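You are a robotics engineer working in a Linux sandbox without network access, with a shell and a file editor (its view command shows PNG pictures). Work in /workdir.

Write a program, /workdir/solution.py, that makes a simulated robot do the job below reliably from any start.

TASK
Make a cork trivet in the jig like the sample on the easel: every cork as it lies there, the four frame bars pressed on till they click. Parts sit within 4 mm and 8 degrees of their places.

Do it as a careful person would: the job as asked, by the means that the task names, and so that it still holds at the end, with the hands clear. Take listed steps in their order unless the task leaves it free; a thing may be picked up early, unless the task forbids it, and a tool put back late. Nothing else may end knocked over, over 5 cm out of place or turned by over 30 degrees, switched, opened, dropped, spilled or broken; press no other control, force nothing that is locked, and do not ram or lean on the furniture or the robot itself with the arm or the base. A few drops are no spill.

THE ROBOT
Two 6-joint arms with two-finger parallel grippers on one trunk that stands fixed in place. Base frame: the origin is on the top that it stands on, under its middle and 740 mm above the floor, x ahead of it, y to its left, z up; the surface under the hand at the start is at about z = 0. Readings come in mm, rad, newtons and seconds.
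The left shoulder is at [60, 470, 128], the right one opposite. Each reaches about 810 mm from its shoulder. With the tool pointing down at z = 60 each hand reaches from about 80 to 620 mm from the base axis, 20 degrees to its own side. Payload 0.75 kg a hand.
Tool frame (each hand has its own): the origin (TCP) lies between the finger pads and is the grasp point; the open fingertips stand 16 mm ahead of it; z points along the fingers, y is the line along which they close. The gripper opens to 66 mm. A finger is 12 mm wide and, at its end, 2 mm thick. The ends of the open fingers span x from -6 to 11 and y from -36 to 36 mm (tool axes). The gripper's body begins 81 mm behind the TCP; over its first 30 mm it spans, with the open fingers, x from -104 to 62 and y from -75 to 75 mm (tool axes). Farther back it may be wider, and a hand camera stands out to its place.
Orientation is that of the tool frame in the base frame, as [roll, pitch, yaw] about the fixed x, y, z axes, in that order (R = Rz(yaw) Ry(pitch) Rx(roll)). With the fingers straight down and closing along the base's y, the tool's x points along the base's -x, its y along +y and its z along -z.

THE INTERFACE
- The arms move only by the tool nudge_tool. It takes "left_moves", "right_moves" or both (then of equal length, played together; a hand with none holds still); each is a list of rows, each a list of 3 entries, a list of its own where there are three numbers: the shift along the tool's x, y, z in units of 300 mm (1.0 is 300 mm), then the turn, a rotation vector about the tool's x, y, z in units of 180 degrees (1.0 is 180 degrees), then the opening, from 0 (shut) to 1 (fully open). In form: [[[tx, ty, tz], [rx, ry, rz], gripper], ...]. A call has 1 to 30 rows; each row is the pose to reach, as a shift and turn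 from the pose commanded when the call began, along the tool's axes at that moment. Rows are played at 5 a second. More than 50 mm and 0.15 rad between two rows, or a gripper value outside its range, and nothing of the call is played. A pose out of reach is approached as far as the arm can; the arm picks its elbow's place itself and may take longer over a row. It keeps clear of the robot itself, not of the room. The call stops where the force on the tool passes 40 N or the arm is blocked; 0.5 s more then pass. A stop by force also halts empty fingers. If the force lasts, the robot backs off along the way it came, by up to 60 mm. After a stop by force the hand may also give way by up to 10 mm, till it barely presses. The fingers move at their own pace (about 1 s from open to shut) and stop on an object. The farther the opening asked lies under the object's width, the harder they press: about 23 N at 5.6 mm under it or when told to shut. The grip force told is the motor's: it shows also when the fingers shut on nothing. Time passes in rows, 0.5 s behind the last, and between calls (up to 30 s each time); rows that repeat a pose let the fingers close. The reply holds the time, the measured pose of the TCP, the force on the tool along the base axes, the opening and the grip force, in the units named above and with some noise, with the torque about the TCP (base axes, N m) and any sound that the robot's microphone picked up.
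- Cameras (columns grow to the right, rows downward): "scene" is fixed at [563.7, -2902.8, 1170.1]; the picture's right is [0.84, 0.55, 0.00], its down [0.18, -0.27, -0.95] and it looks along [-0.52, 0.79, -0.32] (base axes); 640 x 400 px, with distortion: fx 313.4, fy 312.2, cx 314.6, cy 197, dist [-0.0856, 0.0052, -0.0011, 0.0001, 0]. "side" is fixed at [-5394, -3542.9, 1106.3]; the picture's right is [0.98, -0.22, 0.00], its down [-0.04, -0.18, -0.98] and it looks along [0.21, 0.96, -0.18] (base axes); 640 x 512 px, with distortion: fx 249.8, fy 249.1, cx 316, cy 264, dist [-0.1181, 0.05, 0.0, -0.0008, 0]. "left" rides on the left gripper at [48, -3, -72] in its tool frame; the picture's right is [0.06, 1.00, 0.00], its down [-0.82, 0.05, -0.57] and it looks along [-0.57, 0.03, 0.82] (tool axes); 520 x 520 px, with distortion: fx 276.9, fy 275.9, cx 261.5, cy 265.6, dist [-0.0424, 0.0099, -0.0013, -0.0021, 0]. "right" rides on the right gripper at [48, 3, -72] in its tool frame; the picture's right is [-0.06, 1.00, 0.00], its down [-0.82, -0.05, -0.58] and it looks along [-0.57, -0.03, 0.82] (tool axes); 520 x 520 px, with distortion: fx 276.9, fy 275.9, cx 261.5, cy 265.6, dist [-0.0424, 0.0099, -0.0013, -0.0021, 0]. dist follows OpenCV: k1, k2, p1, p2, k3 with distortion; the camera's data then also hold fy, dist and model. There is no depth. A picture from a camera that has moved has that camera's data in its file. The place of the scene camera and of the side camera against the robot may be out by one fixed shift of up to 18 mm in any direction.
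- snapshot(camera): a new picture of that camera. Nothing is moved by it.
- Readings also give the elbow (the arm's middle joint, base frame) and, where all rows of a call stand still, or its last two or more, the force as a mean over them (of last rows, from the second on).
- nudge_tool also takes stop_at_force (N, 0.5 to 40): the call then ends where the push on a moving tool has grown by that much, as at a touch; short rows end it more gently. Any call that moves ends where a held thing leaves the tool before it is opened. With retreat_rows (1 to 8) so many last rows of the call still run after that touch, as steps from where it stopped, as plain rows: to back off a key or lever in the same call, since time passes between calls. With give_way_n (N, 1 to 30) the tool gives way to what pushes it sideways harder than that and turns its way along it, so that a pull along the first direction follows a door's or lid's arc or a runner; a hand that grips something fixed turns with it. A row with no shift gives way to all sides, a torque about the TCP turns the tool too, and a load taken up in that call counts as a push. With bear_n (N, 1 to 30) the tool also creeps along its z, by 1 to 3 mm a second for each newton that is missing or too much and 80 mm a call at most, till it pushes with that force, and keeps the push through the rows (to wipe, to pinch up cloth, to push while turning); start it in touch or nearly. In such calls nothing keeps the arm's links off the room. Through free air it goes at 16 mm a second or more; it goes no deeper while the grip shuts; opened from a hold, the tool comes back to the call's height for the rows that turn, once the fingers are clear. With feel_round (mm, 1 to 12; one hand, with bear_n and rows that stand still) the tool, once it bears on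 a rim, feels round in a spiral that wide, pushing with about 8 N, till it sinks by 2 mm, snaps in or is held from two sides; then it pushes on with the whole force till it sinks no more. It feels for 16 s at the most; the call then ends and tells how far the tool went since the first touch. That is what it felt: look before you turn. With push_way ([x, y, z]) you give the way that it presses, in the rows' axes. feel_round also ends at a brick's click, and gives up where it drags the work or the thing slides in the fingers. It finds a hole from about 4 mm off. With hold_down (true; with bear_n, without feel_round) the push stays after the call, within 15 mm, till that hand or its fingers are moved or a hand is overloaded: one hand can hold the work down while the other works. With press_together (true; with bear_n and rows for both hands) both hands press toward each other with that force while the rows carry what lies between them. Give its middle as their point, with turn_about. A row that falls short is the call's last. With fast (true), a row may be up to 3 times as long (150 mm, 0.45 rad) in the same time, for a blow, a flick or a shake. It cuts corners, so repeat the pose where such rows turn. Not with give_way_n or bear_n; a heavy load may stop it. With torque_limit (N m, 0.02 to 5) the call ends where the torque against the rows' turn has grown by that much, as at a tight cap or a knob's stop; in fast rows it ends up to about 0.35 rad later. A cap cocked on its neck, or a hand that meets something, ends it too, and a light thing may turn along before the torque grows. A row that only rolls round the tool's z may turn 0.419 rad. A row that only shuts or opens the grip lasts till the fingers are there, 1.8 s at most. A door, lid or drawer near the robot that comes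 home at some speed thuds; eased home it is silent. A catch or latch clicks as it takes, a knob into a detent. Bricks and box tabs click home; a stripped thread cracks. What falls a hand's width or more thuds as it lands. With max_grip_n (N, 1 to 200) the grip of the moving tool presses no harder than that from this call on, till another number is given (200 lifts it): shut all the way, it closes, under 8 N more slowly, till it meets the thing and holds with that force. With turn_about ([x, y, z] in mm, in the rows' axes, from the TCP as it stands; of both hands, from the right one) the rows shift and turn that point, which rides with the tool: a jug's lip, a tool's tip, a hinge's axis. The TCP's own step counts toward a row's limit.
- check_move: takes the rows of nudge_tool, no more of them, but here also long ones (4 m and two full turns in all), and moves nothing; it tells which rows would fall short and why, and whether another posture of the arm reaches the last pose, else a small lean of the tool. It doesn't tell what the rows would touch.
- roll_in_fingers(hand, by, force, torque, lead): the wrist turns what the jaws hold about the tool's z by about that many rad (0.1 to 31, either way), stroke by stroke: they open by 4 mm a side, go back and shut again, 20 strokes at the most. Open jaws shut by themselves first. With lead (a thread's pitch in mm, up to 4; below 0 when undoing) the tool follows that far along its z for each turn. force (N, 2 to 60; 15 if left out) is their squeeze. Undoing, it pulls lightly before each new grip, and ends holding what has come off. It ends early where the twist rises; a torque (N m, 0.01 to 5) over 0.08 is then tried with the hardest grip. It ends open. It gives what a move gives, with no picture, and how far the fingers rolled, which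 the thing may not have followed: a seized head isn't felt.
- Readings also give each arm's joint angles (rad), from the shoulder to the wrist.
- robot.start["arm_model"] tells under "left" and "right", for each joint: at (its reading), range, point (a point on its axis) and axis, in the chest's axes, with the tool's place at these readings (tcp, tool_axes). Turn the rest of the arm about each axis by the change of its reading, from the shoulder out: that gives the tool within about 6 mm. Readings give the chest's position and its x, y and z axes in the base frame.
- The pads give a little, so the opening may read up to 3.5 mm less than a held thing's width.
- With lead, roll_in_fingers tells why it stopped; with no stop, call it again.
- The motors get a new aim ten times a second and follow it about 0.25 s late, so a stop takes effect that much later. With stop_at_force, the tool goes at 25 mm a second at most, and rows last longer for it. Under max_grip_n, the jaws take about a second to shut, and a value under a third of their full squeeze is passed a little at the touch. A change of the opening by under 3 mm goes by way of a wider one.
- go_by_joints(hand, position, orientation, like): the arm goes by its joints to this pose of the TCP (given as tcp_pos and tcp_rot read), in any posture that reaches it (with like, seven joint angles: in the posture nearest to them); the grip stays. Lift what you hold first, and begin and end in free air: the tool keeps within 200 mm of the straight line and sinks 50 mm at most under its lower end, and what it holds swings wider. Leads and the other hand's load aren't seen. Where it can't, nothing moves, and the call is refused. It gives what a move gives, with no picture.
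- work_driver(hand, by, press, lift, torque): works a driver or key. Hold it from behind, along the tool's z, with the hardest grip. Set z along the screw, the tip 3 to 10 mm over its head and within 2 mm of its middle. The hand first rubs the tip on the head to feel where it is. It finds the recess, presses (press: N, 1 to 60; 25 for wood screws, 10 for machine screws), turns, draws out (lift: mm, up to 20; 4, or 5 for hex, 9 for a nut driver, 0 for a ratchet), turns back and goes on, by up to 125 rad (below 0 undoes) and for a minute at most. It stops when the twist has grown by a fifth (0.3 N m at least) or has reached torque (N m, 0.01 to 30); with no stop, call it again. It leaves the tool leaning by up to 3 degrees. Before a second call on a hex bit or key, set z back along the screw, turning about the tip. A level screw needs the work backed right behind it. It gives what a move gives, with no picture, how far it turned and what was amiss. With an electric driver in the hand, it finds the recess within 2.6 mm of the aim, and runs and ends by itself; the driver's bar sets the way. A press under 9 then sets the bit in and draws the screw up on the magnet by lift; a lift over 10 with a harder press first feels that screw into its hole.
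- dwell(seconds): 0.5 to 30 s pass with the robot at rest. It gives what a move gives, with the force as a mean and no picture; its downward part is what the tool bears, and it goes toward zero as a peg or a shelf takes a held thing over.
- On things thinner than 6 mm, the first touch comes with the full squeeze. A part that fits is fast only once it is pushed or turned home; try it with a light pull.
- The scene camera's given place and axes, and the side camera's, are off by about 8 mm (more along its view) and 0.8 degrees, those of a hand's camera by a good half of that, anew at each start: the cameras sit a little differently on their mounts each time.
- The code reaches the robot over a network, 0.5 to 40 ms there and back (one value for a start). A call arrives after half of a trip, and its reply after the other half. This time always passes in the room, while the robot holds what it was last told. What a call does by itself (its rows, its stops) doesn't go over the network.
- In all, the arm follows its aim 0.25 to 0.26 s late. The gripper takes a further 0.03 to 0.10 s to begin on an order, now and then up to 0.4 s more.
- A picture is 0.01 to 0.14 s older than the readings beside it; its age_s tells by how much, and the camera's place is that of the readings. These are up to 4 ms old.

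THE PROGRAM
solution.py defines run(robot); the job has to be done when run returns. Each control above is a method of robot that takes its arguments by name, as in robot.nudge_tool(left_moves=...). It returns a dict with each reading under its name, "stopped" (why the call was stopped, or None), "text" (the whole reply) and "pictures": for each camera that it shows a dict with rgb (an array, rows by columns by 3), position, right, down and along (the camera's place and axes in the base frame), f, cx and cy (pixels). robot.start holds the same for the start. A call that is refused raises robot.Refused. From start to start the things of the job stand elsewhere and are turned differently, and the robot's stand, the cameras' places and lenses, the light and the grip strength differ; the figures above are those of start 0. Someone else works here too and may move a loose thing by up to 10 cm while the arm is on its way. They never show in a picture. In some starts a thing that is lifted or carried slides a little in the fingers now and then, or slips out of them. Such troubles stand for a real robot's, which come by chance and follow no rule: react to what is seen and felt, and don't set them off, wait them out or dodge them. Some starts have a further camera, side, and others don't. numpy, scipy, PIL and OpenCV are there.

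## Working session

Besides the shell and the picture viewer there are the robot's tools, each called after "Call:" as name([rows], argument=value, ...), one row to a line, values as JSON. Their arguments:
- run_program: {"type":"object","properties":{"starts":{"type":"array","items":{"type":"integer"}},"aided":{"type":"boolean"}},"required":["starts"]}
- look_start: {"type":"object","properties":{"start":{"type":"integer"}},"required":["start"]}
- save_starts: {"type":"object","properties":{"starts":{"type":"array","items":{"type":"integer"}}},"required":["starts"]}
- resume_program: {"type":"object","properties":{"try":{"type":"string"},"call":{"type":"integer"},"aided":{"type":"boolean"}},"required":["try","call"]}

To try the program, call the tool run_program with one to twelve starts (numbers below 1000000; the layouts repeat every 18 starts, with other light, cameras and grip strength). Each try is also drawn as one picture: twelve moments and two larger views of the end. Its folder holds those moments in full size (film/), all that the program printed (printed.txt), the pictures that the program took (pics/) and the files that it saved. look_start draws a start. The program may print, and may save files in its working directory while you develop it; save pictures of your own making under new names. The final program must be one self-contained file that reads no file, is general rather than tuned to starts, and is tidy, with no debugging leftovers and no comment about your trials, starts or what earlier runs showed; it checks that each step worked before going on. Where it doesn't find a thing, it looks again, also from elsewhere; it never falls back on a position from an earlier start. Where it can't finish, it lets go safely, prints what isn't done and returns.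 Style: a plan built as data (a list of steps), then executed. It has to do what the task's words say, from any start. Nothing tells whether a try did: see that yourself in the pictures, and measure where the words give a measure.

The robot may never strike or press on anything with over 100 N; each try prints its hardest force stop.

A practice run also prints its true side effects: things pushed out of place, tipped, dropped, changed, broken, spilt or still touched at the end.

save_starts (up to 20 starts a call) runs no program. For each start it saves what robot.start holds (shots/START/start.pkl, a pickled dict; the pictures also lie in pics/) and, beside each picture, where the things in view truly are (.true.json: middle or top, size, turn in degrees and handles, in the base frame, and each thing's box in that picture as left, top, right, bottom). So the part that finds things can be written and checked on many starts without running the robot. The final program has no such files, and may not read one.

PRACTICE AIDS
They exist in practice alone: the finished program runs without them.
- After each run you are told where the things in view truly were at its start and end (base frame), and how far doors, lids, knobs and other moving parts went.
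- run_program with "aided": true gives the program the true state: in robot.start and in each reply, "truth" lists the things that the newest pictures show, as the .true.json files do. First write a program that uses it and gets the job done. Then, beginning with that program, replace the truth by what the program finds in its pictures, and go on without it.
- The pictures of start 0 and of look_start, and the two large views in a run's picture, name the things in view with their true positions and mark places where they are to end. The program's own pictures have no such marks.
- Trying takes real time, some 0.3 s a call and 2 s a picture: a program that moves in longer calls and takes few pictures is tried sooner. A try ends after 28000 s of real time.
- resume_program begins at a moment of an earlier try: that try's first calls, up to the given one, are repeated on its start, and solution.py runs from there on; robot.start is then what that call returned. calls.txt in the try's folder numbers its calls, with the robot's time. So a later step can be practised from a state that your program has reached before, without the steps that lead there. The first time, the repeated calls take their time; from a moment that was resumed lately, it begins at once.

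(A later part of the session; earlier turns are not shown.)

```bash
cd /workdir; cat src/p7_closeups.py; cat src/p4_board.py
```

```text
# ---------------------------------------------------------------------------- measuring parts

def arc(centre, first, second, radius, span, outward, kind, count):
    """Edge rows along a circle's arc about its first axis; a number for outward means along the radius."""
    angles = np.linspace(-span, span, count)[:, None]
    radial = np.cos(angles) * first + np.sin(angles) * second
    tangent = np.cos(angles) * second - np.sin(angles) * first
    outward = outward * radial if np.isscalar(outward) else np.tile(outward, (count, 1))
    return np.c_[centre + radius * radial, tangent, outward, np.full(count, kind)]


def cork_outline(eye):
    """A lying cork's sides (kinds 0 and 1), the rims of its ends (2 and 3) and its two dark rings (4 and 5)."""
    flat = eye * [1, 0, 1]
    towards, cosine = unit(flat), min(CORK_RADIUS / norm(flat), 0.9)
    sideways = np.cross([0, 1, 0], towards)
    edges = []
    for k, s in enumerate((-1, 1)):
        normal, along = cosine * towards + s * np.sqrt(1 - cosine ** 2) * sideways, np.array([0, s, 0])
        edges += [edge(CORK_RADIUS * normal - 20 * along, CORK_RADIUS * normal + 20 * along, normal, k, 1.5),
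                  arc(CORK_HALF * along, towards, sideways, CORK_RADIUS - 0.5, 1.0, along, 2 + k, 10),
                  arc((CORK_RING - 1) * along, towards, sideways, CORK_RADIUS, 0.9, along, 4 + k, 12),
                  arc((CORK_RING + 1) * along, towards, sideways, CORK_RADIUS, 0.9, -along, 4 + k, 12)]
    return np.vstack(edges)


def gold_outline(eye):
    """The near (kind 0) and the far rim (1) of the gold cap."""
    towards = unit(eye * [1, 1, 0])
    sideways = np.cross([0, 0, 1], towards)
    return np.vstack([arc([0, 0, 11.5], s * towards, sideways, CAP_RADIUS, 1.45, 1, k, 24)
                      for k, s in enumerate((1, -1))])


def holes(kind):
    """The middles of a bar's two holes, on its top."""
    return box_points([-PEG_PLACE[kind], PEG_PLACE[kind]], [0], [HALF_SIZE[kind][2]])


def bar_outline(kind, eye):
    """A bar's silhouette along its sides (kinds 0 and 1) and across its ends (2 and 3), and its holes (4 and 5).

    An end that faces the eye is left out, as its upper and lower edge are easily mixed up.
    """
    x, y, z = HALF_SIZE[kind]
    edges = []
    for k, s in enumerate((-1, 1)):
        side = -z if s * eye[1] > y else z
        edges += [edge((2 - x, s * y, side), (x - 2, s * y, side), (0, s, 0), k, 2.5),
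                  arc(holes(kind)[k], np.eye(3)[0], np.eye(3)[1], HOLE_RADIUS, 3.0, -1, 4 + k, 24)]
        if s * eye[0] < x:
            edges.append(edge((s * x, 1.5 - y, z), (s * x, y - 1.5, z), (s, 0, 0), 2 + k, 1.2))
    return np.vstack(edges)


def contrast(inside, outside, step):
    """The strength of a step: its change of hue, and a little of its change of brightness."""
    change = step / (inside + outside + 20)
    brightness = change.mean(-1)
    return norm(change - brightness[..., None]) + 0.3 * np.abs(brightness)


def judge_pale(inside, outside, step, kinds):
    red, green, blue = np.moveaxis(inside, -1, 0)
    strength = np.where(kinds < 4, contrast(inside, outside, step), -0.3 * step[..., 0] / (red + outside[..., 0]))
    return strength, (green > 0.6 * red) & (green < 1.12 * red) & (blue < 0.97 * green) & (strength > 0.012)


def judge_red(inside, outside, step, kinds):
    red, green, blue = np.moveaxis(inside, -1, 0)
    change = step / (inside + outside + 20)
    strength = change[..., 1] - (change[..., 0] + change[..., 2]) / 2
    return strength, (blue > 0.9 * green) & (green < 0.75 * red) & (strength > 0.02)


def judge_gold(inside, outside, step, kinds):
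    change = step / (inside + outside + 20)
    strength = change[..., 2] - change[..., :2].mean(-1)
    return strength, (inside[..., 2] < 0.55 * inside[..., 1]) & (strength > 0.02)


def judge_bar(inside, outside, step, kinds):
    red, green, blue = np.moveaxis(inside, -1, 0)
    strength = contrast(inside, outside, step)
    return strength, (green > 0.42 * red) & (green < 0.85 * red) & (blue < 1.02 * green) & (strength > 0.03)


OUTLINES = dict(pale=cork_outline, red=cork_outline, gold=gold_outline,
                long=partial(bar_outline, "long"), short=partial(bar_outline, "short"))
JUDGES = dict(pale=judge_pale, red=judge_red, gold=judge_gold, long=judge_bar, short=judge_bar)


def sureness(kind, fit):
    """By how much the edges found exceed the least share that tells this kind of part."""
    if kind in BARS:
        return min(fit.share(0, 1) - 0.4, fit.share(4, 5) - 0.62)
    return min(fit.share(k) for k in ((4, 5) if kind in CORKS else (0, 1))) - 0.4


def measure(picture, kind, guesses, doubt, without=()):
    """A part's pose in the camera's frame, near one of the guessed ones; None if it is not there."""
    def outline(eye):
        edges = OUTLINES[kind](eye)
        return edges[~np.isin(edges[:, 9], without)]

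    fits = []
    for guess in guesses:
        fits.append(fit_edges(picture, guess, outline, JUDGES[kind], doubt, (7, 4, 2)))
        if fits[-1].share(*range(6)) > 0.75 and sureness(kind, fits[-1]) > 0.2:
            break
    best = max(fits, key=lambda fit: fit.matched.sum() * (1 + 9 * (sureness(kind, fit) > 0)))
    LOG("  measure", kind, len(fits), np.array([best.share(k) if k in best.kinds else np.nan for k in range(6)]), to_twist(inverse(guesses[0]) @ best.pose))  # dev
    return best.pose if sureness(kind, best) > 0 else None


def measure_lying(picture, part, ways=((0, 0), (4, 0), (-4, 0), (0, 4), (0, -4))):
    """The exact pose of a part that was seen lying about here, or None. A stray cork may lie aslant."""
    if part.kind in CORKS:
        doubt, ways = [3, 3, 3, 0.1 if part.astray else 1e-3, 1e-3, 0.1], ways + ((0, 0, -6),) * (not part.astray)
    else:
        doubt = [3, 3, 1.5, 1e-3, 1e-3, 0.1 if part.kind in BARS else 1e-3]
    guesses = [inverse(picture.pose) @ part.pose @ shift(*way) for way in ways]
    pose = measure(picture, part.kind, guesses, doubt)
    return None if pose is None else picture.pose @ pose


def measure_held(picture, load):
    """The pose of the held part in the fingertips' frame, or None if it is not seen there."""
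    tips = inverse(picture.arm.mount()) @ TIPS
    slid = [shift(x, 0, z) @ load.pose for x, z in ((0, 0), (4, 0), (-4, 0), (0, 4), (9, 0), (-9, 0))]
    if load.kind in BARS:
        slid += [turn(y=pitch) @ pose for pose in slid[:3] for pitch in (0.12, -0.12, 0.25, -0.25)]
    doubt = [3, 0.7, 2, 0.02, 0.08, 0.02] if load.kind in BARS else [3, 0.7, 1.5, 1e-3, 1e-3, 1e-3]
    pose = measure(picture, load.kind, [tips @ pose for pose in slid], doubt, (2, 3) * (load.kind in CORKS))
    if pose is not None and load.kind in BARS:      # if the holes show where they did, the bar has not slid
        before, now = (picture.pixels(apply(seen, holes(load.kind))) for seen in (tips @ load.pose, pose))
        if norm(now - before).max() < 1.0:
            return load.pose
    return None if pose is None else inverse(tips) @ pose


def fit_board(picture, guess, bars, doubt=1.0):
    """Fits the rim of the board, with these bars on it, to a close picture."""
    clear, load = 1 - picture.fingers, picture.arm.load
    if load is not None:
        cover(clear, picture, apply(picture.arm.pose, load.corners(1.5)))
    return fit_edges(picture, inverse(picture.pose) @ guess, partial(board_outline, bars=bars, jig=False), judge_board,
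                     doubt * np.array([2, 2, 1.2, 0.006, 0.006, 0.008]), (3 + 6 * doubt, 4, 2), clear)


def measure_board(picture, guess, bars, doubt=1.0):
    """The board's pose as a close picture shows it: it has play in the jig."""
    fit = fit_board(picture, guess, bars, doubt)
    LOG("  board", fit.count(0), fit.count(1), to_twist(inverse(guess) @ picture.pose @ fit.pose), np.diag(fit.information)[:2] ** 0.5)  # dev
    return picture.pose @ fit.pose if fit.matched.sum() >= 15 else guess


def measure_seated(picture, kind, place):
    """The pose of a cork that should be at this place on the board, or None if it is not about there."""
    if kind in CORKS:
        doubt, ways, without = [0.5, 3, 0.7, 1e-3, 1e-3, 0.03], [(0, y) for y in (0, 4, -4)], range(4)
    else:
        doubt, ways, without = [1.5, 1.5, 1.5, 1e-3, 1e-3, 1e-3], [(0, 0)], ()
    pose = measure(picture, kind, [inverse(picture.pose) @ place @ shift(*way) for way in ways], doubt, without)
    return None if pose is None else picture.pose @ pose


def pegs_showing(picture, kind, place):
    """For each hole of a bar at about this place, whether the pale top of a peg shows in the brown."""
    spots = holes(kind)[:, None, None] + box_points(range(-6, 7), range(-2, 3), [0])[:, None]
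    peg, bar = (sample(picture.rgb + 1, picture.project(apply(place, spots + points)), np.nan)
                for points in (ring(0, 1.5), ring(5, 7)))
    dim, bright = np.percentile(bar[..., 1], [10, 90], axis=-1)
    brown = np.median(bar[..., 1] / bar[..., 0], axis=-1) < 0.8
    return np.any(brown & (dim > 0.5 * bright) & (np.median(peg[..., 1], axis=-1) > 1.35 * bright), axis=1)


# ---------------------------------------------------------------------------- board and fingers

BOARD_HALF, BOARD_TOP, BAR_TOP, JIG_HALF, JIG_TOP, JIG_END = 78.0, 8.0, 24.0, 94.4, 6.0, 49.1
QUARTERS = [turn(z=k * np.pi / 2) for k in range(4)]


def board_outline(eye, bars=(), jig=True):
    """The board's rim (kind 0), or that of the frame bars on it (1), and the jig's corners (2)."""
    edges = []
    for quarter in QUARTERS:
        rim = edge((BOARD_HALF, -76, BOARD_TOP), (BOARD_HALF, 76, BOARD_TOP), (1, 0, 0))
        for bar in bars:
            rim[bar.covers(apply(quarter, rim[:, :3]), 0.5), 2::7] = BAR_TOP, 1
        if eye @ quarter[:3, 0] > BOARD_HALF:           # from outside, the foot of the side shows
            rim[:, 2], rim[:, 9] = np.where(np.abs(rim[:, 1]) < JIG_END, 0, JIG_TOP), 0
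        corners = [edge(*ends, 2) for s in (-1, 1) for ends in (
            [(JIG_HALF, s * 50, JIG_TOP), (JIG_HALF, s * 93.5, JIG_TOP), (1, 0, 0)],
            [(81, s * JIG_END, JIG_TOP), (93.5, s * JIG_END, JIG_TOP), (0, -s, 0)])]
        edges.append(moved_edges(quarter, np.vstack([rim] + corners * jig)))
    return np.vstack(edges)


def judge_board(inside, outside, step, kinds):
    """Steps from wood to anything bluer, or from the jig's steel to the table."""
    red, green, blue = np.moveaxis(inside, -1, 0)
    wood = ((blue < 0.95 * red) & (green > np.where(kinds, 0.45, 0.68) * red) & (green < 1.08 * red)
            & (outside[..., 2] > 0.7 * outside[..., 0]) & (outside[..., 1] > 0.85 * outside[..., 0]))
    steel = (blue > 0.72 * red) & (green < 1.3 * red) & (outside[..., 1] / outside[..., 0] > 1.2 * green / red)
    change = 2 * step / (inside + outside)
    strength = np.where(kinds < 2, change[..., 2] - change[..., 0], -step[..., 0] / red)
    return strength, np.where(kinds < 2, wood, steel) & (outside[..., 1] > 0.25 * green) & (strength > 0.1)


def finger_outline(opening):
    """Three edges of each finger as its own camera sees them, in the tool frame."""
    edges = []
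    for s, (near, far, outer, inner) in zip((-1, 1), finger_corners(opening)):
        edges += [edge(near + 2 * outer, near + 26 * outer, (1, 0, 0.5), 0, 1.5),
                  edge(far + 2 * inner, far + 30 * inner, (0, -s, 0), 1, 1.5),
                  edge(far + [1, 0, 0], far + [9, 0, 0], (0, -s, 0), 2, 0.7)]
    return np.vstack(edges)


def judge_finger(inside, outside, step, kinds):
    strength = step.max(-1) / (inside.max(-1) + 15)
    return strength, (inside.max(-1) < 75) & (strength > 0.5)


def fit_fingers(picture):
    """The tool frame in the camera's frame, from the outline of the open fingers."""
    edges, mount = finger_outline(picture.opening), picture.arm.mount()
    dark = cv2.GaussianBlur((picture.rgb.max(-1) < 55).astype(np.float32), (0, 0), 1.5)
    steps = np.arange(-12, 12.1, 1.5)
    shifts = grid(steps, steps, steps).reshape(-1, 1, 3)
    contrast = 0
    for s in (-1, 1):
        points = edges[::3, :3] + s * 1.5 * unit(edges[::3, 6:9]) + shifts
        contrast = contrast - s * sample(dark, picture.pixels(apply(inverse(mount), points))).mean(1)
    guess = inverse(mount) @ shift(*shifts[contrast.argmax(), 0])
    doubt = [3] * 3 + [0.01] * 3
    return fit_edges(picture, guess, lambda eye: edges, judge_finger, doubt, (5, 3, 2), np.ones_like(dark))


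def search_board(picture, centre, reach):
    """The board's rough pose: a wooden square with the bare table all round it."""
    red, green, blue = np.moveaxis(picture.rgb, -1, 0)
    wood = (red > blue + 15) & (green > 0.75 * red) & (green < 1.08 * red) & (green > 70)
    table = (green > 1.3 * red) & (green > 50)
    steps = np.arange(-reach - 110, reach + 110.1, 3.0)
    top_view = sample(wood.astype(np.float32) - table,
                      picture.project(grid(centre[0] + steps, centre[1] + steps, [BOARD_TOP])[:, :, 0]))
    best = -np.inf, None
    for yaw in np.radians(np.arange(-45, 45, 5)):
        local = np.abs(apply(turn(z=-yaw), grid(*[np.arange(-36, 37) * 3.0] * 2, [0])[:, :, 0])[..., :2])
        inner, rim = local.max(-1) < BOARD_HALF, (local.max(-1) < 96) & (local.min(-1) < JIG_END)
        pattern = np.where(inner, 1 / inner.sum(), -1.0 * rim / (rim & ~inner).sum()).astype(np.float32)
        score = cv2.matchTemplate(top_view, pattern, cv2.TM_CCORR)
        i, j = np.unravel_index(score.argmax(), score.shape)
        if score[i, j] > best[0]:
            best = score[i, j], planar(centre[0] + steps[i + 36], centre[1] + steps[j + 36], yaw)
    return best


def whitener(information, extra):
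    """Scales a pose's miss to standard deviations, with this much doubt added to the fit's."""
    spread = np.linalg.inv(information + np.diag([1e-4] * 3 + [1.0] * 3)) + np.diag(np.square(extra))
    return np.linalg.cholesky(np.linalg.inv(spread)).T


class Calibration:
    """Estimates the board's pose and both arms' errors from all sightings so far."""

    def __init__(self, arms):
        self.arms, self.board = arms, None
        self.board_sightings, self.finger_sightings = [], []

    def sightings_by(self, arm):
        return sum(seen[0] is arm for seen in self.board_sightings)

    def see_fingers(self, picture):
        """Adds a sighting of the open fingers; tells whether they were seen."""
        fit = fit_fingers(picture)
        good = fit.count(0) >= 20 and fit.count(1) >= 24 and fit.count(2) >= 12
        if good:
            weights = whitener(fit.information, [0.1] * 3 + [0.002] * 3)
            self.finger_sightings.append((picture.arm, fit.pose, weights))
        return good

    def see_board(self, picture):
        """Adds a sighting of the empty board and the jig; tells whether they were seen."""
        if self.sightings_by(picture.arm) >= 4:
            guess, doubt, radii, needed = self.board, [2, 2, 2, 0.01, 0.01, 0.01], (6, 3, 2), 60
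        else:
            centre, reach = ((300, 0), 250) if self.board is None else (self.board[:2, 3], 90)
            score, guess = search_board(picture, centre, reach)
            if score < 0.9:
                return False
            if self.board is not None:
                guess = guess @ turn(z=np.pi / 2 * np.round(wrap(yaw_of(self.board) - yaw_of(guess)) / (np.pi / 2)))
            doubt, radii, needed = [15, 15, 25, 0.1, 0.1, 0.1], (12, 8, 5, 3, 2), 130
        fit = fit_edges(picture, inverse(picture.pose) @ guess, board_outline, judge_board, doubt, radii)
        LOG("see board", fit.matched.sum(), to_twist(inverse(guess) @ picture.pose @ fit.pose))  # dev
        if fit.matched.sum() < needed:
            return False
        if self.board is None:
            self.board = guess
        weights = whitener(fit.information, [0.25] * 3 + [0.002] * 3)
        self.board_sightings.append((picture.arm, picture.q, fit.pose, weights))
        self.update()
        return True

    def update(self):
        """Refits both arms' errors and the board's pose."""
        def unpack(v):
            errors = dict(zip(self.arms, v[:-3].reshape(2, -1) * ERROR_SIZE))
            return errors, planar(v[-3] * 10, v[-2] * 10, v[-1] / 20)

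        def misses(v):
            errors, board = unpack(v)
            rows = [weights @ to_twist(inverse(arm.camera_at(q, errors[arm]) @ seen) @ board)
                    for arm, q, seen, weights in self.board_sightings]
            rows += [weights @ to_twist(inverse(arm.mount(errors[arm]) @ seen))
                     for arm, seen, weights in self.finger_sightings]
            return np.concatenate(rows + [v[:-3]])

        start = np.concatenate([arm.errors / ERROR_SIZE for arm in self.arms]
                               + [self.board[:2, 3] / 10, [yaw_of(self.board) * 20]])
        errors, self.board = unpack(least_squares(misses, start, loss="soft_l1", f_scale=3, max_nfev=12).x)
        for arm in self.arms:
            arm.errors = errors[arm]
```

```bash
cd /workdir; grep -nE "STEP|TROUBLE|sits|audit|bar at|press|touch" runs/038_start1066/log.txt | cut -c1-190 | sed -n 1,220p
```

```text
1:[-1 0s] STEP finding the jig, the sample and the parts None
17:[43 68s] STEP laying the middle cork of the far left quarter red
49:[87 139s]   sits laying the middle cork of the far left quarter [-0.22  0.83 -0.22  0.    0.    0.  ]
50:[87 139s] STEP laying the middle cork of the near left quarter red
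69:[110 171s]   sits laying the middle cork of the near left quarter [ 0.06 -0.19 -0.09 -0.   -0.    0.01]
70:[110 171s] STEP laying the middle cork of the near right quarter red
87:[129 195s]   sits laying the middle cork of the near right quarter [-0.21  1.2  -0.14 -0.   -0.    0.01]
88:[129 195s] STEP laying the middle cork of the far right quarter red
109:[152 223s]   sits laying the middle cork of the far right quarter [ 0.09  0.51 -0.34 -0.   -0.   -0.  ]
110:[152 223s] STEP laying the outer cork of the far left quarter pale
127:[173 252s]   sits laying the outer cork of the far left quarter [-0.25  0.61 -0.75  0.    0.    0.  ]
128:[173 252s] STEP laying the outer cork of the near left quarter pale
144:[192 277s]   sits laying the outer cork of the near left quarter [-0.12  0.87 -0.26  0.    0.    0.  ]
145:[192 277s] STEP laying the outer cork of the near right quarter pale
163:[212 301s]   sits laying the outer cork of the near right quarter [-0.13  2.13 -0.7   0.    0.    0.  ]
164:[212 301s] STEP laying the outer cork of the far right quarter pale
183:[233 325s]   sits laying the outer cork of the far right quarter [-0.11  2.9  -0.4   0.    0.    0.01]
184:[233 325s] STEP laying the inner cork of the far left quarter pale
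203:[254 350s]   sits laying the inner cork of the far left quarter [ 0.25 -0.5  -1.05 -0.   -0.    0.  ]
204:[254 350s] STEP laying the inner cork of the near left quarter pale
224:[276 376s]   sits laying the inner cork of the near left quarter [ 0.06  0.82 -0.39 -0.    0.   -0.  ]
225:[276 376s] STEP laying the inner cork of the near right quarter pale
243:[296 402s]   sits laying the inner cork of the near right quarter [-0.08  1.86 -0.56  0.    0.    0.01]
244:[296 402s] STEP laying the inner cork of the far right quarter pale
268:[322 433s]   sits laying the inner cork of the far right quarter [ 0.23  0.97 -0.55 -0.    0.   -0.  ]
269:[322 433s] STEP standing the gold-capped cork gold
283:[335 448s] TROUBLE the cork does not go down into its place
288:[351 470s]   sits laying the middle cork of the far left quarter [ 0.03 -0.1   0.11 -0.    0.    0.  ]
291:[351 470s]   sits laying the middle cork of the near left quarter [ 0.12 -0.87 -0.03 -0.    0.    0.  ]
294:[351 470s]   sits laying the middle cork of the near right quarter [0.02 3.22 0.12 0.   0.   0.  ]
297:[351 470s]   sits laying the middle cork of the far right quarter [ 0.07  0.92 -0.05 -0.   -0.    0.  ]
300:[351 470s]   sits laying the outer cork of the far left quarter [-0.07 -0.12 -0.22 -0.    0.   -0.  ]
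303:[351 470s]   sits laying the outer cork of the near left quarter [-0.07  1.39 -0.73 -0.    0.   -0.  ]
306:[351 470s]   sits laying the outer cork of the near right quarter [-0.08  3.27 -0.42 -0.    0.   -0.  ]
309:[351 470s]   sits laying the outer cork of the far right quarter [ 0.06  3.42 -0.19 -0.   -0.    0.  ]
312:[351 470s]   sits laying the inner cork of the far left quarter [ 0.19 -0.81 -0.46 -0.   -0.    0.01]
315:[351 470s]   sits laying the inner cork of the near left quarter [ 0.1   0.67 -0.84 -0.   -0.    0.01]
318:[351 470s]   sits laying the inner cork of the near right quarter [-0.16  3.25 -0.37 -0.    0.   -0.01]
321:[351 470s]   sits laying the inner cork of the far right quarter [ 0.12  1.45 -0.31 -0.   -0.    0.01]
340:[351 470s]   audit 12 0
341:[351 470s] STEP standing the gold-capped cork gold
357:[369 494s]   sits standing the gold-capped cork [-0.97 -2.58  1.04  0.    0.   -0.  ]
358:[369 494s] STEP checking the corks None
361:[376 508s]   sits laying the middle cork of the far left quarter [ 0.01 -0.06  0.11 -0.    0.   -0.  ]
364:[376 508s]   sits laying the middle cork of the near left quarter [ 0.03 -0.76  0.04  0.    0.    0.  ]
367:[376 508s]   sits laying the middle cork of the near right quarter [-0.02  3.27  0.1   0.   -0.   -0.  ]
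370:[376 508s]   sits laying the middle cork of the far right quarter [ 0.02  0.86  0.02 -0.   -0.    0.  ]
373:[376 508s]   sits laying the outer cork of the far left quarter [-0.07  0.03 -0.18 -0.    0.   -0.  ]
376:[376 508s]   sits laying the outer cork of the near left quarter [-0.05  1.5  -0.77 -0.    0.   -0.  ]
379:[376 508s]   sits laying the outer cork of the near right quarter [-0.12  3.26 -0.38 -0.    0.   -0.  ]
382:[376 508s]   sits laying the outer cork of the far right quarter [ 0.06  3.41 -0.2  -0.   -0.    0.  ]
385:[376 508s]   sits laying the inner cork of the far left quarter [ 0.16 -0.83 -0.45 -0.   -0.    0.  ]
388:[376 508s]   sits laying the inner cork of the near left quarter [-0.09  4.17 -0.84 -0.    0.   -0.01]
391:[376 508s]   sits laying the inner cork of the near right quarter [ 0.05  7.7  -0.32 -0.   -0.    0.02]
394:[376 508s]   sits laying the inner cork of the near right quarter [ 0.08  7.79 -0.08 -0.   -0.    0.01]
399:[376 508s]   sits laying the inner cork of the far right quarter [ 0.13  1.44 -0.25 -0.   -0.    0.  ]
402:[376 508s]   sits standing the gold-capped cork [-1.82 -2.28  2.16  0.   -0.   -0.  ]
417:[378 512s]   sits laying the inner cork of the near right quarter [ 0.1   7.63 -0.55 -0.   -0.    0.02]
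420:[380 515s]   sits laying the inner cork of the near right quarter [ 0.15  8.07 -0.4  -0.   -0.    0.02]
483:[383 522s]   audit 12 1
484:[383 522s] TROUBLE to be done again: laying the inner cork of the near right quarter
485:[384 524s] STEP laying the inner cork of the near right quarter pale
501:[434 644s]   sits laying the middle cork of the far left quarter [ 0.05 -0.73  0.02 -0.    0.   -0.  ]
504:[434 644s]   sits laying the middle cork of the near left quarter [ 0.01 -0.83 -0.09 -0.   -0.    0.  ]
507:[434 644s]   sits laying the middle cork of the near right quarter [-0.05  3.77 -0.12 -0.    0.   -0.  ]
510:[434 644s]   sits laying the middle cork of the far right quarter [ 0.08  0.73 -0.09 -0.   -0.    0.01]
513:[434 644s]   sits laying the outer cork of the far left quarter [-0.08 -0.45 -0.11 -0.    0.   -0.01]
516:[434 644s]   sits laying the outer cork of the near left quarter [ 0.03  1.3  -0.72 -0.    0.   -0.01]
519:[434 644s]   sits laying the outer cork of the near right quarter [-0.06  3.48 -1.06 -0.    0.   -0.  ]
522:[434 644s]   sits laying the outer cork of the far right quarter [ 0.13  3.33 -0.25 -0.   -0.    0.  ]
525:[434 644s]   sits laying the inner cork of the far left quarter [ 0.37 -1.39 -0.23 -0.   -0.    0.01]
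528:[434 644s]   sits laying the inner cork of the near left quarter [ 0.05  4.05 -0.92 -0.    0.   -0.01]
531:[434 644s]   sits laying the inner cork of the near right quarter [-0.01  7.99 -0.67 -0.   -0.    0.02]
536:[434 644s]   sits laying the inner cork of the near right quarter [ 0.08  7.84 -0.23 -0.   -0.    0.01]
539:[434 644s]   sits laying the inner cork of the far right quarter [ 0.14  1.42 -0.18 -0.   -0.    0.01]
542:[434 644s]   sits standing the gold-capped cork [-2.99 -3.07  1.08  0.   -0.   -0.  ]
547:[434 644s]   sits standing the gold-capped cork [-2.03 -2.65  2.01  0.   -0.   -0.  ]
608:[434 644s]   audit 12 0
725:[702 1514s] TROUBLE no such part is to be found
732:[719 1556s]   sits laying the middle cork of the far left quarter [ 0.11 -0.62  0.01 -0.   -0.    0.  ]
735:[719 1556s]   sits laying the middle cork of the near left quarter [ 0.01 -0.84 -0.12  0.    0.   -0.  ]
738:[719 1556s]   sits laying the middle cork of the near right quarter [-0.05  3.7   0.   -0.   -0.    0.01]
741:[719 1556s]   sits laying the middle cork of the far right quarter [ 0.02  0.89 -0.14 -0.   -0.    0.01]
744:[719 1556s]   sits laying the outer cork of the far left quarter [-0.06 -0.26 -0.07  0.   -0.   -0.  ]
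747:[719 1556s]   sits laying the outer cork of the near left quarter [ 0.02  1.39 -0.67 -0.    0.    0.  ]
750:[719 1556s]   sits laying the outer cork of the near right quarter [-0.06  3.5  -0.95 -0.   -0.    0.  ]
753:[719 1556s]   sits laying the outer cork of the far right quarter [ 0.11  3.46 -0.11 -0.   -0.    0.01]
756:[719 1556s]   sits laying the inner cork of the far left quarter [ 0.38 -1.18 -0.28 -0.   -0.    0.01]
759:[719 1556s]   sits laying the inner cork of the near left quarter [-0.02  4.04 -0.83 -0.    0.   -0.01]
762:[719 1556s]   sits laying the inner cork of the near right quarter [-0.03  7.94 -0.67 -0.   -0.    0.02]
767:[719 1556s]   sits laying the inner cork of the near right quarter [ 0.08  7.9  -0.24 -0.   -0.    0.02]
770:[719 1556s]   sits laying the inner cork of the far right quarter [ 0.12  1.51 -0.18 -0.   -0.    0.01]
773:[719 1556s]   sits standing the gold-capped cork [-2.88 -3.08  1.23  0.   -0.   -0.  ]
776:[719 1556s]   sits standing the gold-capped cork [-2.6  -3.06 -0.42  0.   -0.   -0.  ]
779:[719 1556s]   sits standing the gold-capped cork [-2.11 -2.72  2.41  0.   -0.   -0.  ]
837:[719 1556s]   audit 12 0
838:[719 1556s] STEP laying the inner cork of the near right quarter pale
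858:[779 1719s]   sits laying the middle cork of the far left quarter [ 0.03 -0.08  0.08 -0.   -0.    0.  ]
861:[779 1719s]   sits laying the middle cork of the near left quarter [ 0.08 -0.7   0.08  0.    0.    0.  ]
864:[779 1719s]   sits laying the middle cork of the near right quarter [0.02 3.28 0.12 0.   0.   0.  ]
867:[779 1719s]   sits laying the middle cork of the far right quarter [ 0.03  0.84  0.01 -0.   -0.    0.01]
870:[779 1719s]   sits laying the outer cork of the far left quarter [-0.09  0.04 -0.15 -0.    0.   -0.01]
873:[779 1719s]   sits laying the outer cork of the near left quarter [ 0.04  1.53 -0.63 -0.    0.    0.  ]
876:[779 1719s]   sits laying the outer cork of the near right quarter [-0.08  3.21 -0.35 -0.    0.   -0.  ]
879:[779 1719s]   sits laying the outer cork of the far right quarter [ 0.08  3.37 -0.18 -0.   -0.    0.  ]
882:[779 1719s]   sits laying the inner cork of the far left quarter [ 0.14 -0.73 -0.45 -0.   -0.    0.01]
885:[779 1719s]   sits laying the inner cork of the near left quarter [-0.12  4.25 -0.79 -0.    0.   -0.01]
888:[779 1719s]   sits laying the inner cork of the near right quarter [ 0.1   7.65 -0.22 -0.   -0.    0.02]
891:[779 1719s]   sits laying the inner cork of the near right quarter [ 0.1   7.88 -0.1  -0.   -0.    0.02]
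896:[779 1719s]   sits laying the inner cork of the far right quarter [ 0.08  1.48 -0.23 -0.   -0.    0.01]
899:[779 1719s]   sits standing the gold-capped cork [-1.73 -2.26  2.49  0.   -0.   -0.  ]
972:[779 1719s]   audit 12 0
973:[779 1719s] TROUBLE no such part is to be found
980:[798 1770s]   sits laying the middle cork of the far left quarter [ 0.01 -0.05  0.17  0.   -0.   -0.  ]
983:[798 1770s]   sits laying the middle cork of the near left quarter [ 0.13 -0.76 -0.03 -0.   -0.    0.01]
986:[798 1770s]   sits laying the middle cork of the near right quarter [-0.02  3.28  0.13  0.   -0.    0.  ]
989:[798 1770s]   sits laying the middle cork of the far right quarter [ 0.01  0.84  0.02 -0.    0.   -0.  ]
992:[798 1770s]   sits laying the outer cork of the far left quarter [-0.08 -0.02 -0.21 -0.    0.   -0.01]
995:[798 1770s]   sits laying the outer cork of the near left quarter [-0.03  1.43 -0.8  -0.    0.   -0.  ]
998:[798 1770s]   sits laying the outer cork of the near right quarter [-0.12  3.23 -0.38 -0.    0.   -0.  ]
1001:[798 1770s]   sits laying the outer cork of the far right quarter [ 0.07  3.43 -0.18 -0.   -0.    0.01]
1004:[798 1770s]   sits laying the inner cork of the far left quarter [ 0.16 -0.8  -0.46 -0.   -0.    0.01]
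1007:[798 1770s]   sits laying the inner cork of the near left quarter [-0.13  4.15 -0.86 -0.    0.   -0.02]
1010:[798 1770s]   sits laying the inner cork of the near right quarter [ 0.1   7.7  -0.27 -0.   -0.    0.02]
1013:[798 1770s]   sits laying the inner cork of the near right quarter [ 0.12  7.92 -0.12 -0.   -0.    0.02]
1016:[798 1770s]   sits laying the inner cork of the near right quarter [ 0.13  7.71 -0.79 -0.   -0.    0.02]
1019:[798 1770s]   sits laying the inner cork of the far right quarter [ 0.13  1.51 -0.21 -0.   -0.    0.  ]
1022:[798 1770s]   sits standing the gold-capped cork [-1.78 -2.35  2.43  0.   -0.   -0.  ]
1095:[798 1770s]   audit 12 0
1096:[798 1770s] STEP laying the inner cork of the near right quarter pale
1112:[850 1908s]   sits laying the middle cork of the far left quarter [ 0.09 -0.83  0.09 -0.   -0.    0.  ]
1115:[850 1908s]   sits laying the middle cork of the near left quarter [ 0.05 -0.79 -0.18 -0.   -0.    0.  ]
1118:[850 1908s]   sits laying the middle cork of the near right quarter [-0.04  3.73 -0.04 -0.   -0.    0.  ]
1121:[850 1908s]   sits laying the middle cork of the far right quarter [ 0.06  0.7  -0.22 -0.   -0.    0.01]
1124:[850 1908s]   sits laying the outer cork of the far left quarter [-0.05 -0.47 -0.12 -0.    0.   -0.01]
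1127:[850 1908s]   sits laying the outer cork of the near left quarter [ 0.02  1.36 -0.74 -0.    0.   -0.  ]
1130:[850 1908s]   sits laying the outer cork of the near right quarter [-0.07  3.47 -1.02  0.    0.   -0.  ]
1133:[850 1908s]   sits laying the outer cork of the far right quarter [ 0.13  3.25 -0.19 -0.   -0.    0.01]
1136:[850 1908s]   sits laying the inner cork of the far left quarter [ 0.33 -1.38 -0.29 -0.   -0.    0.  ]
1139:[850 1908s]   sits laying the inner cork of the near left quarter [ 0.09  4.06 -0.97 -0.    0.   -0.01]
1142:[850 1908s]   sits laying the inner cork of the near right quarter [-0.    8.   -0.72 -0.   -0.    0.02]
1147:[850 1908s]   sits laying the inner cork of the near right quarter [ 0.1   7.83 -0.18 -0.   -0.    0.02]
1150:[850 1908s]   sits laying the inner cork of the far right quarter [ 0.15  1.36 -0.18 -0.   -0.    0.01]
1153:[850 1908s]   sits standing the gold-capped cork [-3.01 -3.11  1.03  0.   -0.   -0.  ]
1156:[850 1908s]   sits standing the gold-capped cork [-2.63 -3.22 -0.08  0.   -0.   -0.  ]
1159:[850 1908s]   sits standing the gold-capped cork [-1.92 -2.61  2.21  0.   -0.   -0.  ]
1223:[850 1908s]   audit 12 0
1224:[850 1908s] TROUBLE no such part is to be found
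1231:[868 1959s]   sits laying the middle cork of the far left quarter [ 0.07 -0.73  0.02 -0.   -0.    0.  ]
1234:[868 1959s]   sits laying the middle cork of the near left quarter [-0.03 -0.95 -0.18 -0.    0.    0.  ]
1237:[868 1959s]   sits laying the middle cork of the near right quarter [-0.03  3.69 -0.03 -0.    0.   -0.  ]
1240:[868 1959s]   sits laying the middle cork of the far right quarter [-0.05  0.68 -0.08 -0.   -0.    0.01]
1243:[868 1959s]   sits laying the outer cork of the far left quarter [-0.04 -0.35 -0.1  -0.    0.   -0.01]
1246:[868 1959s]   sits laying the outer cork of the near left quarter [ 0.01  1.27 -0.74 -0.    0.   -0.  ]
1249:[868 1959s]   sits laying the outer cork of the near right quarter [-0.07  3.41 -0.99  0.    0.   -0.01]
1252:[868 1959s]   sits laying the outer cork of the far right quarter [ 0.1   3.41 -0.13 -0.   -0.    0.01]
1255:[868 1959s]   sits laying the inner cork of the far left quarter [ 0.22 -1.3  -0.24 -0.   -0.    0.01]
1258:[868 1959s]   sits laying the inner cork of the near left quarter [ 0.07  3.94 -0.89 -0.    0.   -0.01]
1261:[868 1959s]   sits laying the inner cork of the near right quarter [-0.02  7.93 -0.66 -0.   -0.    0.02]
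1266:[868 1959s]   sits laying the inner cork of the near right quarter [ 0.09  7.84 -0.21 -0.   -0.    0.02]
1269:[868 1959s]   sits laying the inner cork of the far right quarter [ 0.14  1.56 -0.18 -0.   -0.    0.01]
1272:[868 1959s]   sits standing the gold-capped cork [-2.88 -3.09  1.17  0.   -0.   -0.  ]
1275:[868 1959s]   sits standing the gold-capped cork [-2.68 -3.    0.08  0.   -0.   -0.  ]
1278:[868 1959s]   sits standing the gold-capped cork [-2.05 -2.55  2.04  0.   -0.   -0.  ]
1339:[868 1959s]   audit 12 0
1340:[868 1959s] STEP laying the inner cork of the near right quarter pale
1356:[918 2089s]   sits laying the middle cork of the far left quarter [ 0.08 -0.93  0.05 -0.    0.   -0.  ]
1359:[918 2089s]   sits laying the middle cork of the near left quarter [ 0.02 -0.88 -0.19 -0.    0.   -0.  ]
1362:[918 2089s]   sits laying the middle cork of the near right quarter [-0.04  3.72 -0.05 -0.   -0.    0.  ]
1365:[918 2089s]   sits laying the middle cork of the far right quarter [ 0.05  0.67 -0.22 -0.   -0.    0.02]
1368:[918 2089s]   sits laying the outer cork of the far left quarter [-0.06 -0.52 -0.13 -0.    0.   -0.01]
1371:[918 2089s]   sits laying the outer cork of the near left quarter [ 0.03  1.28 -0.69 -0.    0.   -0.  ]
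1374:[918 2089s]   sits laying the outer cork of the near right quarter [-0.06  3.43 -1.05  0.   -0.   -0.01]
1377:[918 2089s]   sits laying the outer cork of the far right quarter [ 0.17  3.28 -0.28 -0.   -0.    0.01]
1380:[918 2089s]   sits laying the inner cork of the far left quarter [ 0.23 -1.41 -0.26 -0.   -0.    0.01]
1383:[918 2089s]   sits laying the inner cork of the near left quarter [ 0.05  3.99 -0.94 -0.    0.   -0.01]
1386:[918 2089s]   sits laying the inner cork of the near right quarter [-0.03  8.02 -0.74 -0.   -0.    0.02]
1391:[918 2089s]   sits laying the inner cork of the near right quarter [ 0.09  7.88 -0.21 -0.   -0.    0.02]
1394:[918 2089s]   sits laying the inner cork of the far right quarter [ 0.14  1.42 -0.24 -0.   -0.    0.01]
1397:[918 2089s]   sits standing the gold-capped cork [-2.99 -3.09  0.96  0.   -0.   -0.  ]
1402:[918 2089s]   sits standing the gold-capped cork [-2.   -2.62  2.21  0.   -0.   -0.  ]
1466:[918 2089s]   audit 12 0
1467:[918 2089s] TROUBLE no such part is to be found
1474:[936 2138s]   sits laying the middle cork of the far left quarter [ 0.06 -0.64  0.04  0.    0.    0.  ]
1477:[936 2138s]   sits laying the middle cork of the near left quarter [ 0.04 -0.86 -0.12 -0.    0.   -0.  ]
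1480:[936 2138s]   sits laying the middle cork of the near right quarter [-0.06  3.76 -0.02 -0.   -0.   -0.  ]
1483:[936 2138s]   sits laying the middle cork of the far right quarter [ 0.08  0.99 -0.2  -0.   -0.    0.01]
1486:[936 2138s]   sits laying the outer cork of the far left quarter [-0.05 -0.3  -0.06 -0.    0.   -0.  ]
1489:[936 2138s]   sits laying the outer cork of the near left quarter [ 0.05  1.36 -0.7  -0.    0.    0.  ]
1492:[936 2138s]   sits laying the outer cork of the near right quarter [-0.06  3.46 -0.93  0.    0.    0.  ]
1495:[936 2138s]   sits laying the outer cork of the far right quarter [ 0.15  3.47 -0.13 -0.   -0.    0.01]
1498:[936 2138s]   sits laying the inner cork of the far left quarter [ 0.31 -1.21 -0.27 -0.   -0.    0.  ]
1501:[936 2138s]   sits laying the inner cork of the near left quarter [ 0.    4.   -0.85 -0.    0.   -0.01]
1504:[936 2138s]   sits laying the inner cork of the near right quarter [-0.02  7.91 -0.66 -0.   -0.    0.02]
1509:[936 2138s]   sits laying the inner cork of the near right quarter [ 0.07  7.88 -0.25 -0.   -0.    0.02]
1512:[936 2138s]   sits laying the inner cork of the far right quarter [ 0.13  1.53 -0.22 -0.   -0.    0.01]
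1515:[936 2138s]   sits standing the gold-capped cork [-2.87 -3.09  1.04  0.   -0.   -0.  ]
1518:[936 2138s]   sits standing the gold-capped cork [-2.48 -3.19 -0.16  0.   -0.   -0.  ]
1521:[936 2138s]   sits standing the gold-capped cork [-2.12 -2.73  2.28  0.   -0.   -0.  ]
1582:[936 2138s]   audit 12 0
1583:[936 2138s] STEP checking the corks None
1586:[943 2155s]   sits laying the middle cork of the far left quarter [ 0.1  -0.66  0.1  -0.   -0.    0.01]
1589:[943 2155s]   sits laying the middle cork of the near left quarter [-0.05 -0.84 -0.03 -0.   -0.    0.01]
1592:[943 2155s]   sits laying the middle cork of the near right quarter [-0.04  3.69  0.02  0.    0.    0.  ]
1595:[943 2155s]   sits laying the middle cork of the far right quarter [ 0.01  0.96 -0.12 -0.   -0.    0.01]
1598:[943 2155s]   sits laying the outer cork of the far left quarter [-0.04 -0.29 -0.08 -0.    0.   -0.  ]
1601:[943 2155s]   sits laying the outer cork of the near left quarter [ 0.02  1.29 -0.67 -0.    0.    0.  ]
1604:[943 2155s]   sits laying the outer cork of the near right quarter [-0.07  3.44 -0.98  0.    0.   -0.  ]
1607:[943 2155s]   sits laying the outer cork of the far right quarter [ 0.12  3.5  -0.15 -0.   -0.    0.01]
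1610:[943 2155s]   sits laying the inner cork of the far left quarter [ 0.31 -1.25 -0.25 -0.   -0.    0.  ]
1613:[943 2155s]   sits laying the inner cork of the near left quarter [ 0.07  3.95 -0.86 -0.    0.   -0.01]
1616:[943 2155s]   sits laying the inner cork of the near right quarter [ 0.02  7.92 -0.6  -0.   -0.    0.02]
1621:[943 2155s]   sits laying the inner cork of the near right quarter [ 0.08  7.8  -0.16 -0.   -0.    0.02]
1624:[943 2155s]   sits laying the inner cork of the far right quarter [ 0.15  1.53 -0.16 -0.   -0.    0.01]
1627:[943 2155s]   sits standing the gold-capped cork [-2.79 -3.08  0.91  0.   -0.   -0.  ]
1630:[943 2155s]   sits standing the gold-capped cork [-2.52 -3.2  -0.5   0.   -0.   -0.  ]
1633:[943 2155s]   sits standing the gold-capped cork [-2.01 -2.53  2.06  0.   -0.   -0.  ]
1691:[943 2155s]   audit 12 0
1692:[943 2155s] STEP setting the left bar on its pegs short
1721:[983 2222s]   bar at 1.30 [ 0.47 -0.22  9.88 -0.   -0.   -0.  ] 9.89
```

```bash
cd /workdir; cat recs.py | head -60; cat g5.py; sed -n 1,60p src/p3_pictures.py; grep -n "GROOVES\|GOLD_PLACE\|BAR_PLACES\|HOVER =" src/p[1-8]*
```

```text
# dev: load a recorded run
import pickle,cv2,numpy as np,glob
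def load(run):
    R=pickle.load(open(f'/workdir/runs/{run}/rec.pkl','rb')); return R
def img(R,i):
    r=R['calls'][i][2]; (c,p),=r['pictures'].items(); p=dict(p); p['rgb']=cv2.imdecode(p['rgb'],1); return c,p
def snaps(R): return [i for i,c in enumerate(R['calls']) if c[0]=='snapshot']
def show(run,out='v/a.png',idx=None,cols=5,size=330):
    from montage import montage
    R=load(run); S=snaps(R) if idx is None else idx
    montage([img(R,i)[1]['rgb'][...,::-1].copy() for i in S],out,cols=cols,size=size,labels=[f'{i} {img(R,i)[0]}' for i in S])
if __name__=='__main__':
    import sys
    a=sys.argv
    show(a[1],idx=eval(a[2]) if len(a)>2 and a[2]!='-' else None,cols=int(a[3]) if len(a)>3 else 5,size=int(a[4]) if len(a)>4 else 330)
import sys,numpy as np, core as C, offline
from core import *
run=sys.argv[1]; lim=int(sys.argv[2]) if len(sys.argv)>2 else 330; lo=int(sys.argv[3]) if len(sys.argv)>3 else 0
from recs import *
R=load(run); rb=offline.Fake(); rb.start=R['start']; arms={h:Arm(rb,h) for h in('left','right')}
def pic(i):
    c,p=img(R,i); rb.pic=p
    j=max(k for k in range(i) if isinstance(R['calls'][k][2],dict) and c+'_opening' in R['calls'][k][2])
    arms[c].reading=R['calls'][j][2]; return Picture(arms[c])
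def truth(i,key,near):
    T=[t for t in R['calls'][i][2].get('truth',[]) if key in t['name']]
    return min((np.array(t['centre'],float) for t in T),key=lambda c:norm(c-near),default=np.full(3,np.nan))
if __name__=='__main__':
  st=[n for n in R['notes'] if n['tag']=='state'][1]; print(st['errors'][0]*1000,'\n',st['errors'][1]*1000,st['board'][:2,3])
  for n in R['notes']:
    i=n['call']
    if n['tag'] not in('near','held') or i>lim or i<lo: continue
    if R['calls'][i][0]!='snapshot': continue
    c=img(R,i)[0]; arms[c].errors=n['errors']; p=pic(i); a=p.arm; key={'pale':'pale','red':'red','gold':'gold'}.get(n['kind'],n['kind'])
    if n['tag']=='near':
        pose=measure_lying(p,Part(n['kind'],n['guess']))
        if pose is not None: print(i,c,'near',n['kind'],'meas',pose[:3,3],'meas-true',pose[:3,3]-truth(i,key,pose[:3,3]))
    else:
        a.load=Part(n['kind'],n['guess']); h=measure_held(p,a.load)
        if h is None: print(i,'held none'); continue
        b=measure_board(p,n['board'],[]); w=(a.pose@h)[:3,3]; a.load=None
        print(i,c,'   held',h[:3,3],'meas-true',w-truth(i,key,w),'board meas-true',b[:3,3]-truth(i,'board',b[:3,3])+[0,0,12])
# ---------------------------------------------------------------------------- pictures

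TABLE_COLOUR = np.array([0.635, 1.0, 0.935])


def finger_corners(opening):
    """For each finger, two corners of its tip and the edges that run up from them (tool frame)."""
    return [(*apply(TIPS, [[5, s * (0.505 * opening + 1.9), 0], [-5, s * 0.505 * opening, 0]]),
             np.array([0.2, s * 0.43, -1]), np.array([-0.36, s * 0.1, -1])) for s in (-1, 1)]


class Picture:
    """A picture from a hand camera, with the true pose of that camera."""

    def __init__(self, arm):
        data = arm.robot.snapshot(camera=arm.side)["pictures"][arm.side]
        self.arm, self.opening = arm, arm.opening
        self.rgb = cv2.GaussianBlur(data["rgb"].astype(np.float32), (0, 0), 0.5)
        self.balance()
        self.focal = np.array([data["f"], data.get("fy", data["f"])])
        self.middle = np.array([data["cx"], data["cy"]])
        self.distortion = np.array(data.get("dist", np.zeros(5)), float)
        read = shift(*data["position"])
        axes = np.array([data["right"], data["down"], data["along"]]).T
        read[:3, :3] = Rotation.from_matrix(axes).as_matrix()
        self.q = arm.backward(read @ inverse(CAMERA_MOUNT[arm.side]))

    def balance(self):
        """Evens out the camera's colour cast and notes its exposure, both by the table's colour."""
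        pixels = self.rgb[::6, ::6].reshape(-1, 3)
        red, green, blue = pixels.T
        table = pixels[(green > 1.25 * red) & (blue > 0.8 * green) & (green > 70)]
        if len(table) > 800:
            self.arm.table_colours.append(np.median(table, axis=0))
        seen = np.array(self.arm.table_colours or [150 * TABLE_COLOUR])
        self.rgb *= TABLE_COLOUR / np.median(seen / seen[:, 1:2], axis=0)
        self.brightness = seen[-1, 1]

    @cached_property
    def colours(self):
        """Where each colour shows, and where the picture shows anything but the black robot."""
        red, green, blue = np.moveaxis(self.rgb + 1, -1, 0)
        g, b = green / red, blue / green
        paleness = g + 0.1 * np.log(green / self.brightness)
        robot = (self.rgb.max(-1) < 95) & (np.ptp(self.rgb, axis=-1) < 6 + 0.15 * green)
        masks = dict(
            table=(g > 1.2) & (b > 0.78), wall=(g > 1.1) & (b < 0.78), warm=g < 1.1,
            red=(g < 0.62) & (b > 0.92), brown=(g > 0.45) & (paleness < 0.65) & (b > 0.48) & (b < 0.9),
            pale=(paleness > 0.65) & (g < 1.12) & (b > 0.47) & (b < 0.74 + 0.004 * np.maximum(green - 215, 0)),
            gold=(g > 0.55) & (g < 1.08) & (b < 0.47),
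            white=(g > 0.85) & (g < 1.1) & (b > 0.8) & (green > 110))
        colours = {name: mask & ~robot for name, mask in masks.items()}
        colours["cork"] = colours["pale"] | colours["red"]
        colours["dark"] = red < 0.78 * cv2.morphologyEx(red, cv2.MORPH_CLOSE, np.ones((17, 17)))
        robot = cv2.erode(robot.astype(np.uint8), np.ones((5, 5))) | self.fingers
        colours["seen"] = 1 - cv2.dilate(robot, np.ones((9, 9)))
        return colours

    @cached_property
    def fingers(self):
src/p6_search.py:13:GROOVES = [quarter @ shift(across, 37, 20) for quarter in QUARTERS for across in (47.6, 22.8, -1.9)]
src/p6_search.py:14:BAR_PLACES = [quarter @ shift(69, 0, 16) @ turn(z=-np.pi / 2) for quarter in QUARTERS]
src/p6_search.py:15:GOLD_PLACE = planar(0, 0, np.pi / 4, 21.5)
src/p6_search.py:180:    votes = np.zeros((len(GROOVES), 3))
src/p6_search.py:185:                                      for groove in GROOVES])
src/p6_search.py:199:                    for kind, place in zip(kinds, BAR_PLACES) for s in (-1, 1)]
src/p8_plans.py:3:HOVER = 48.0
```

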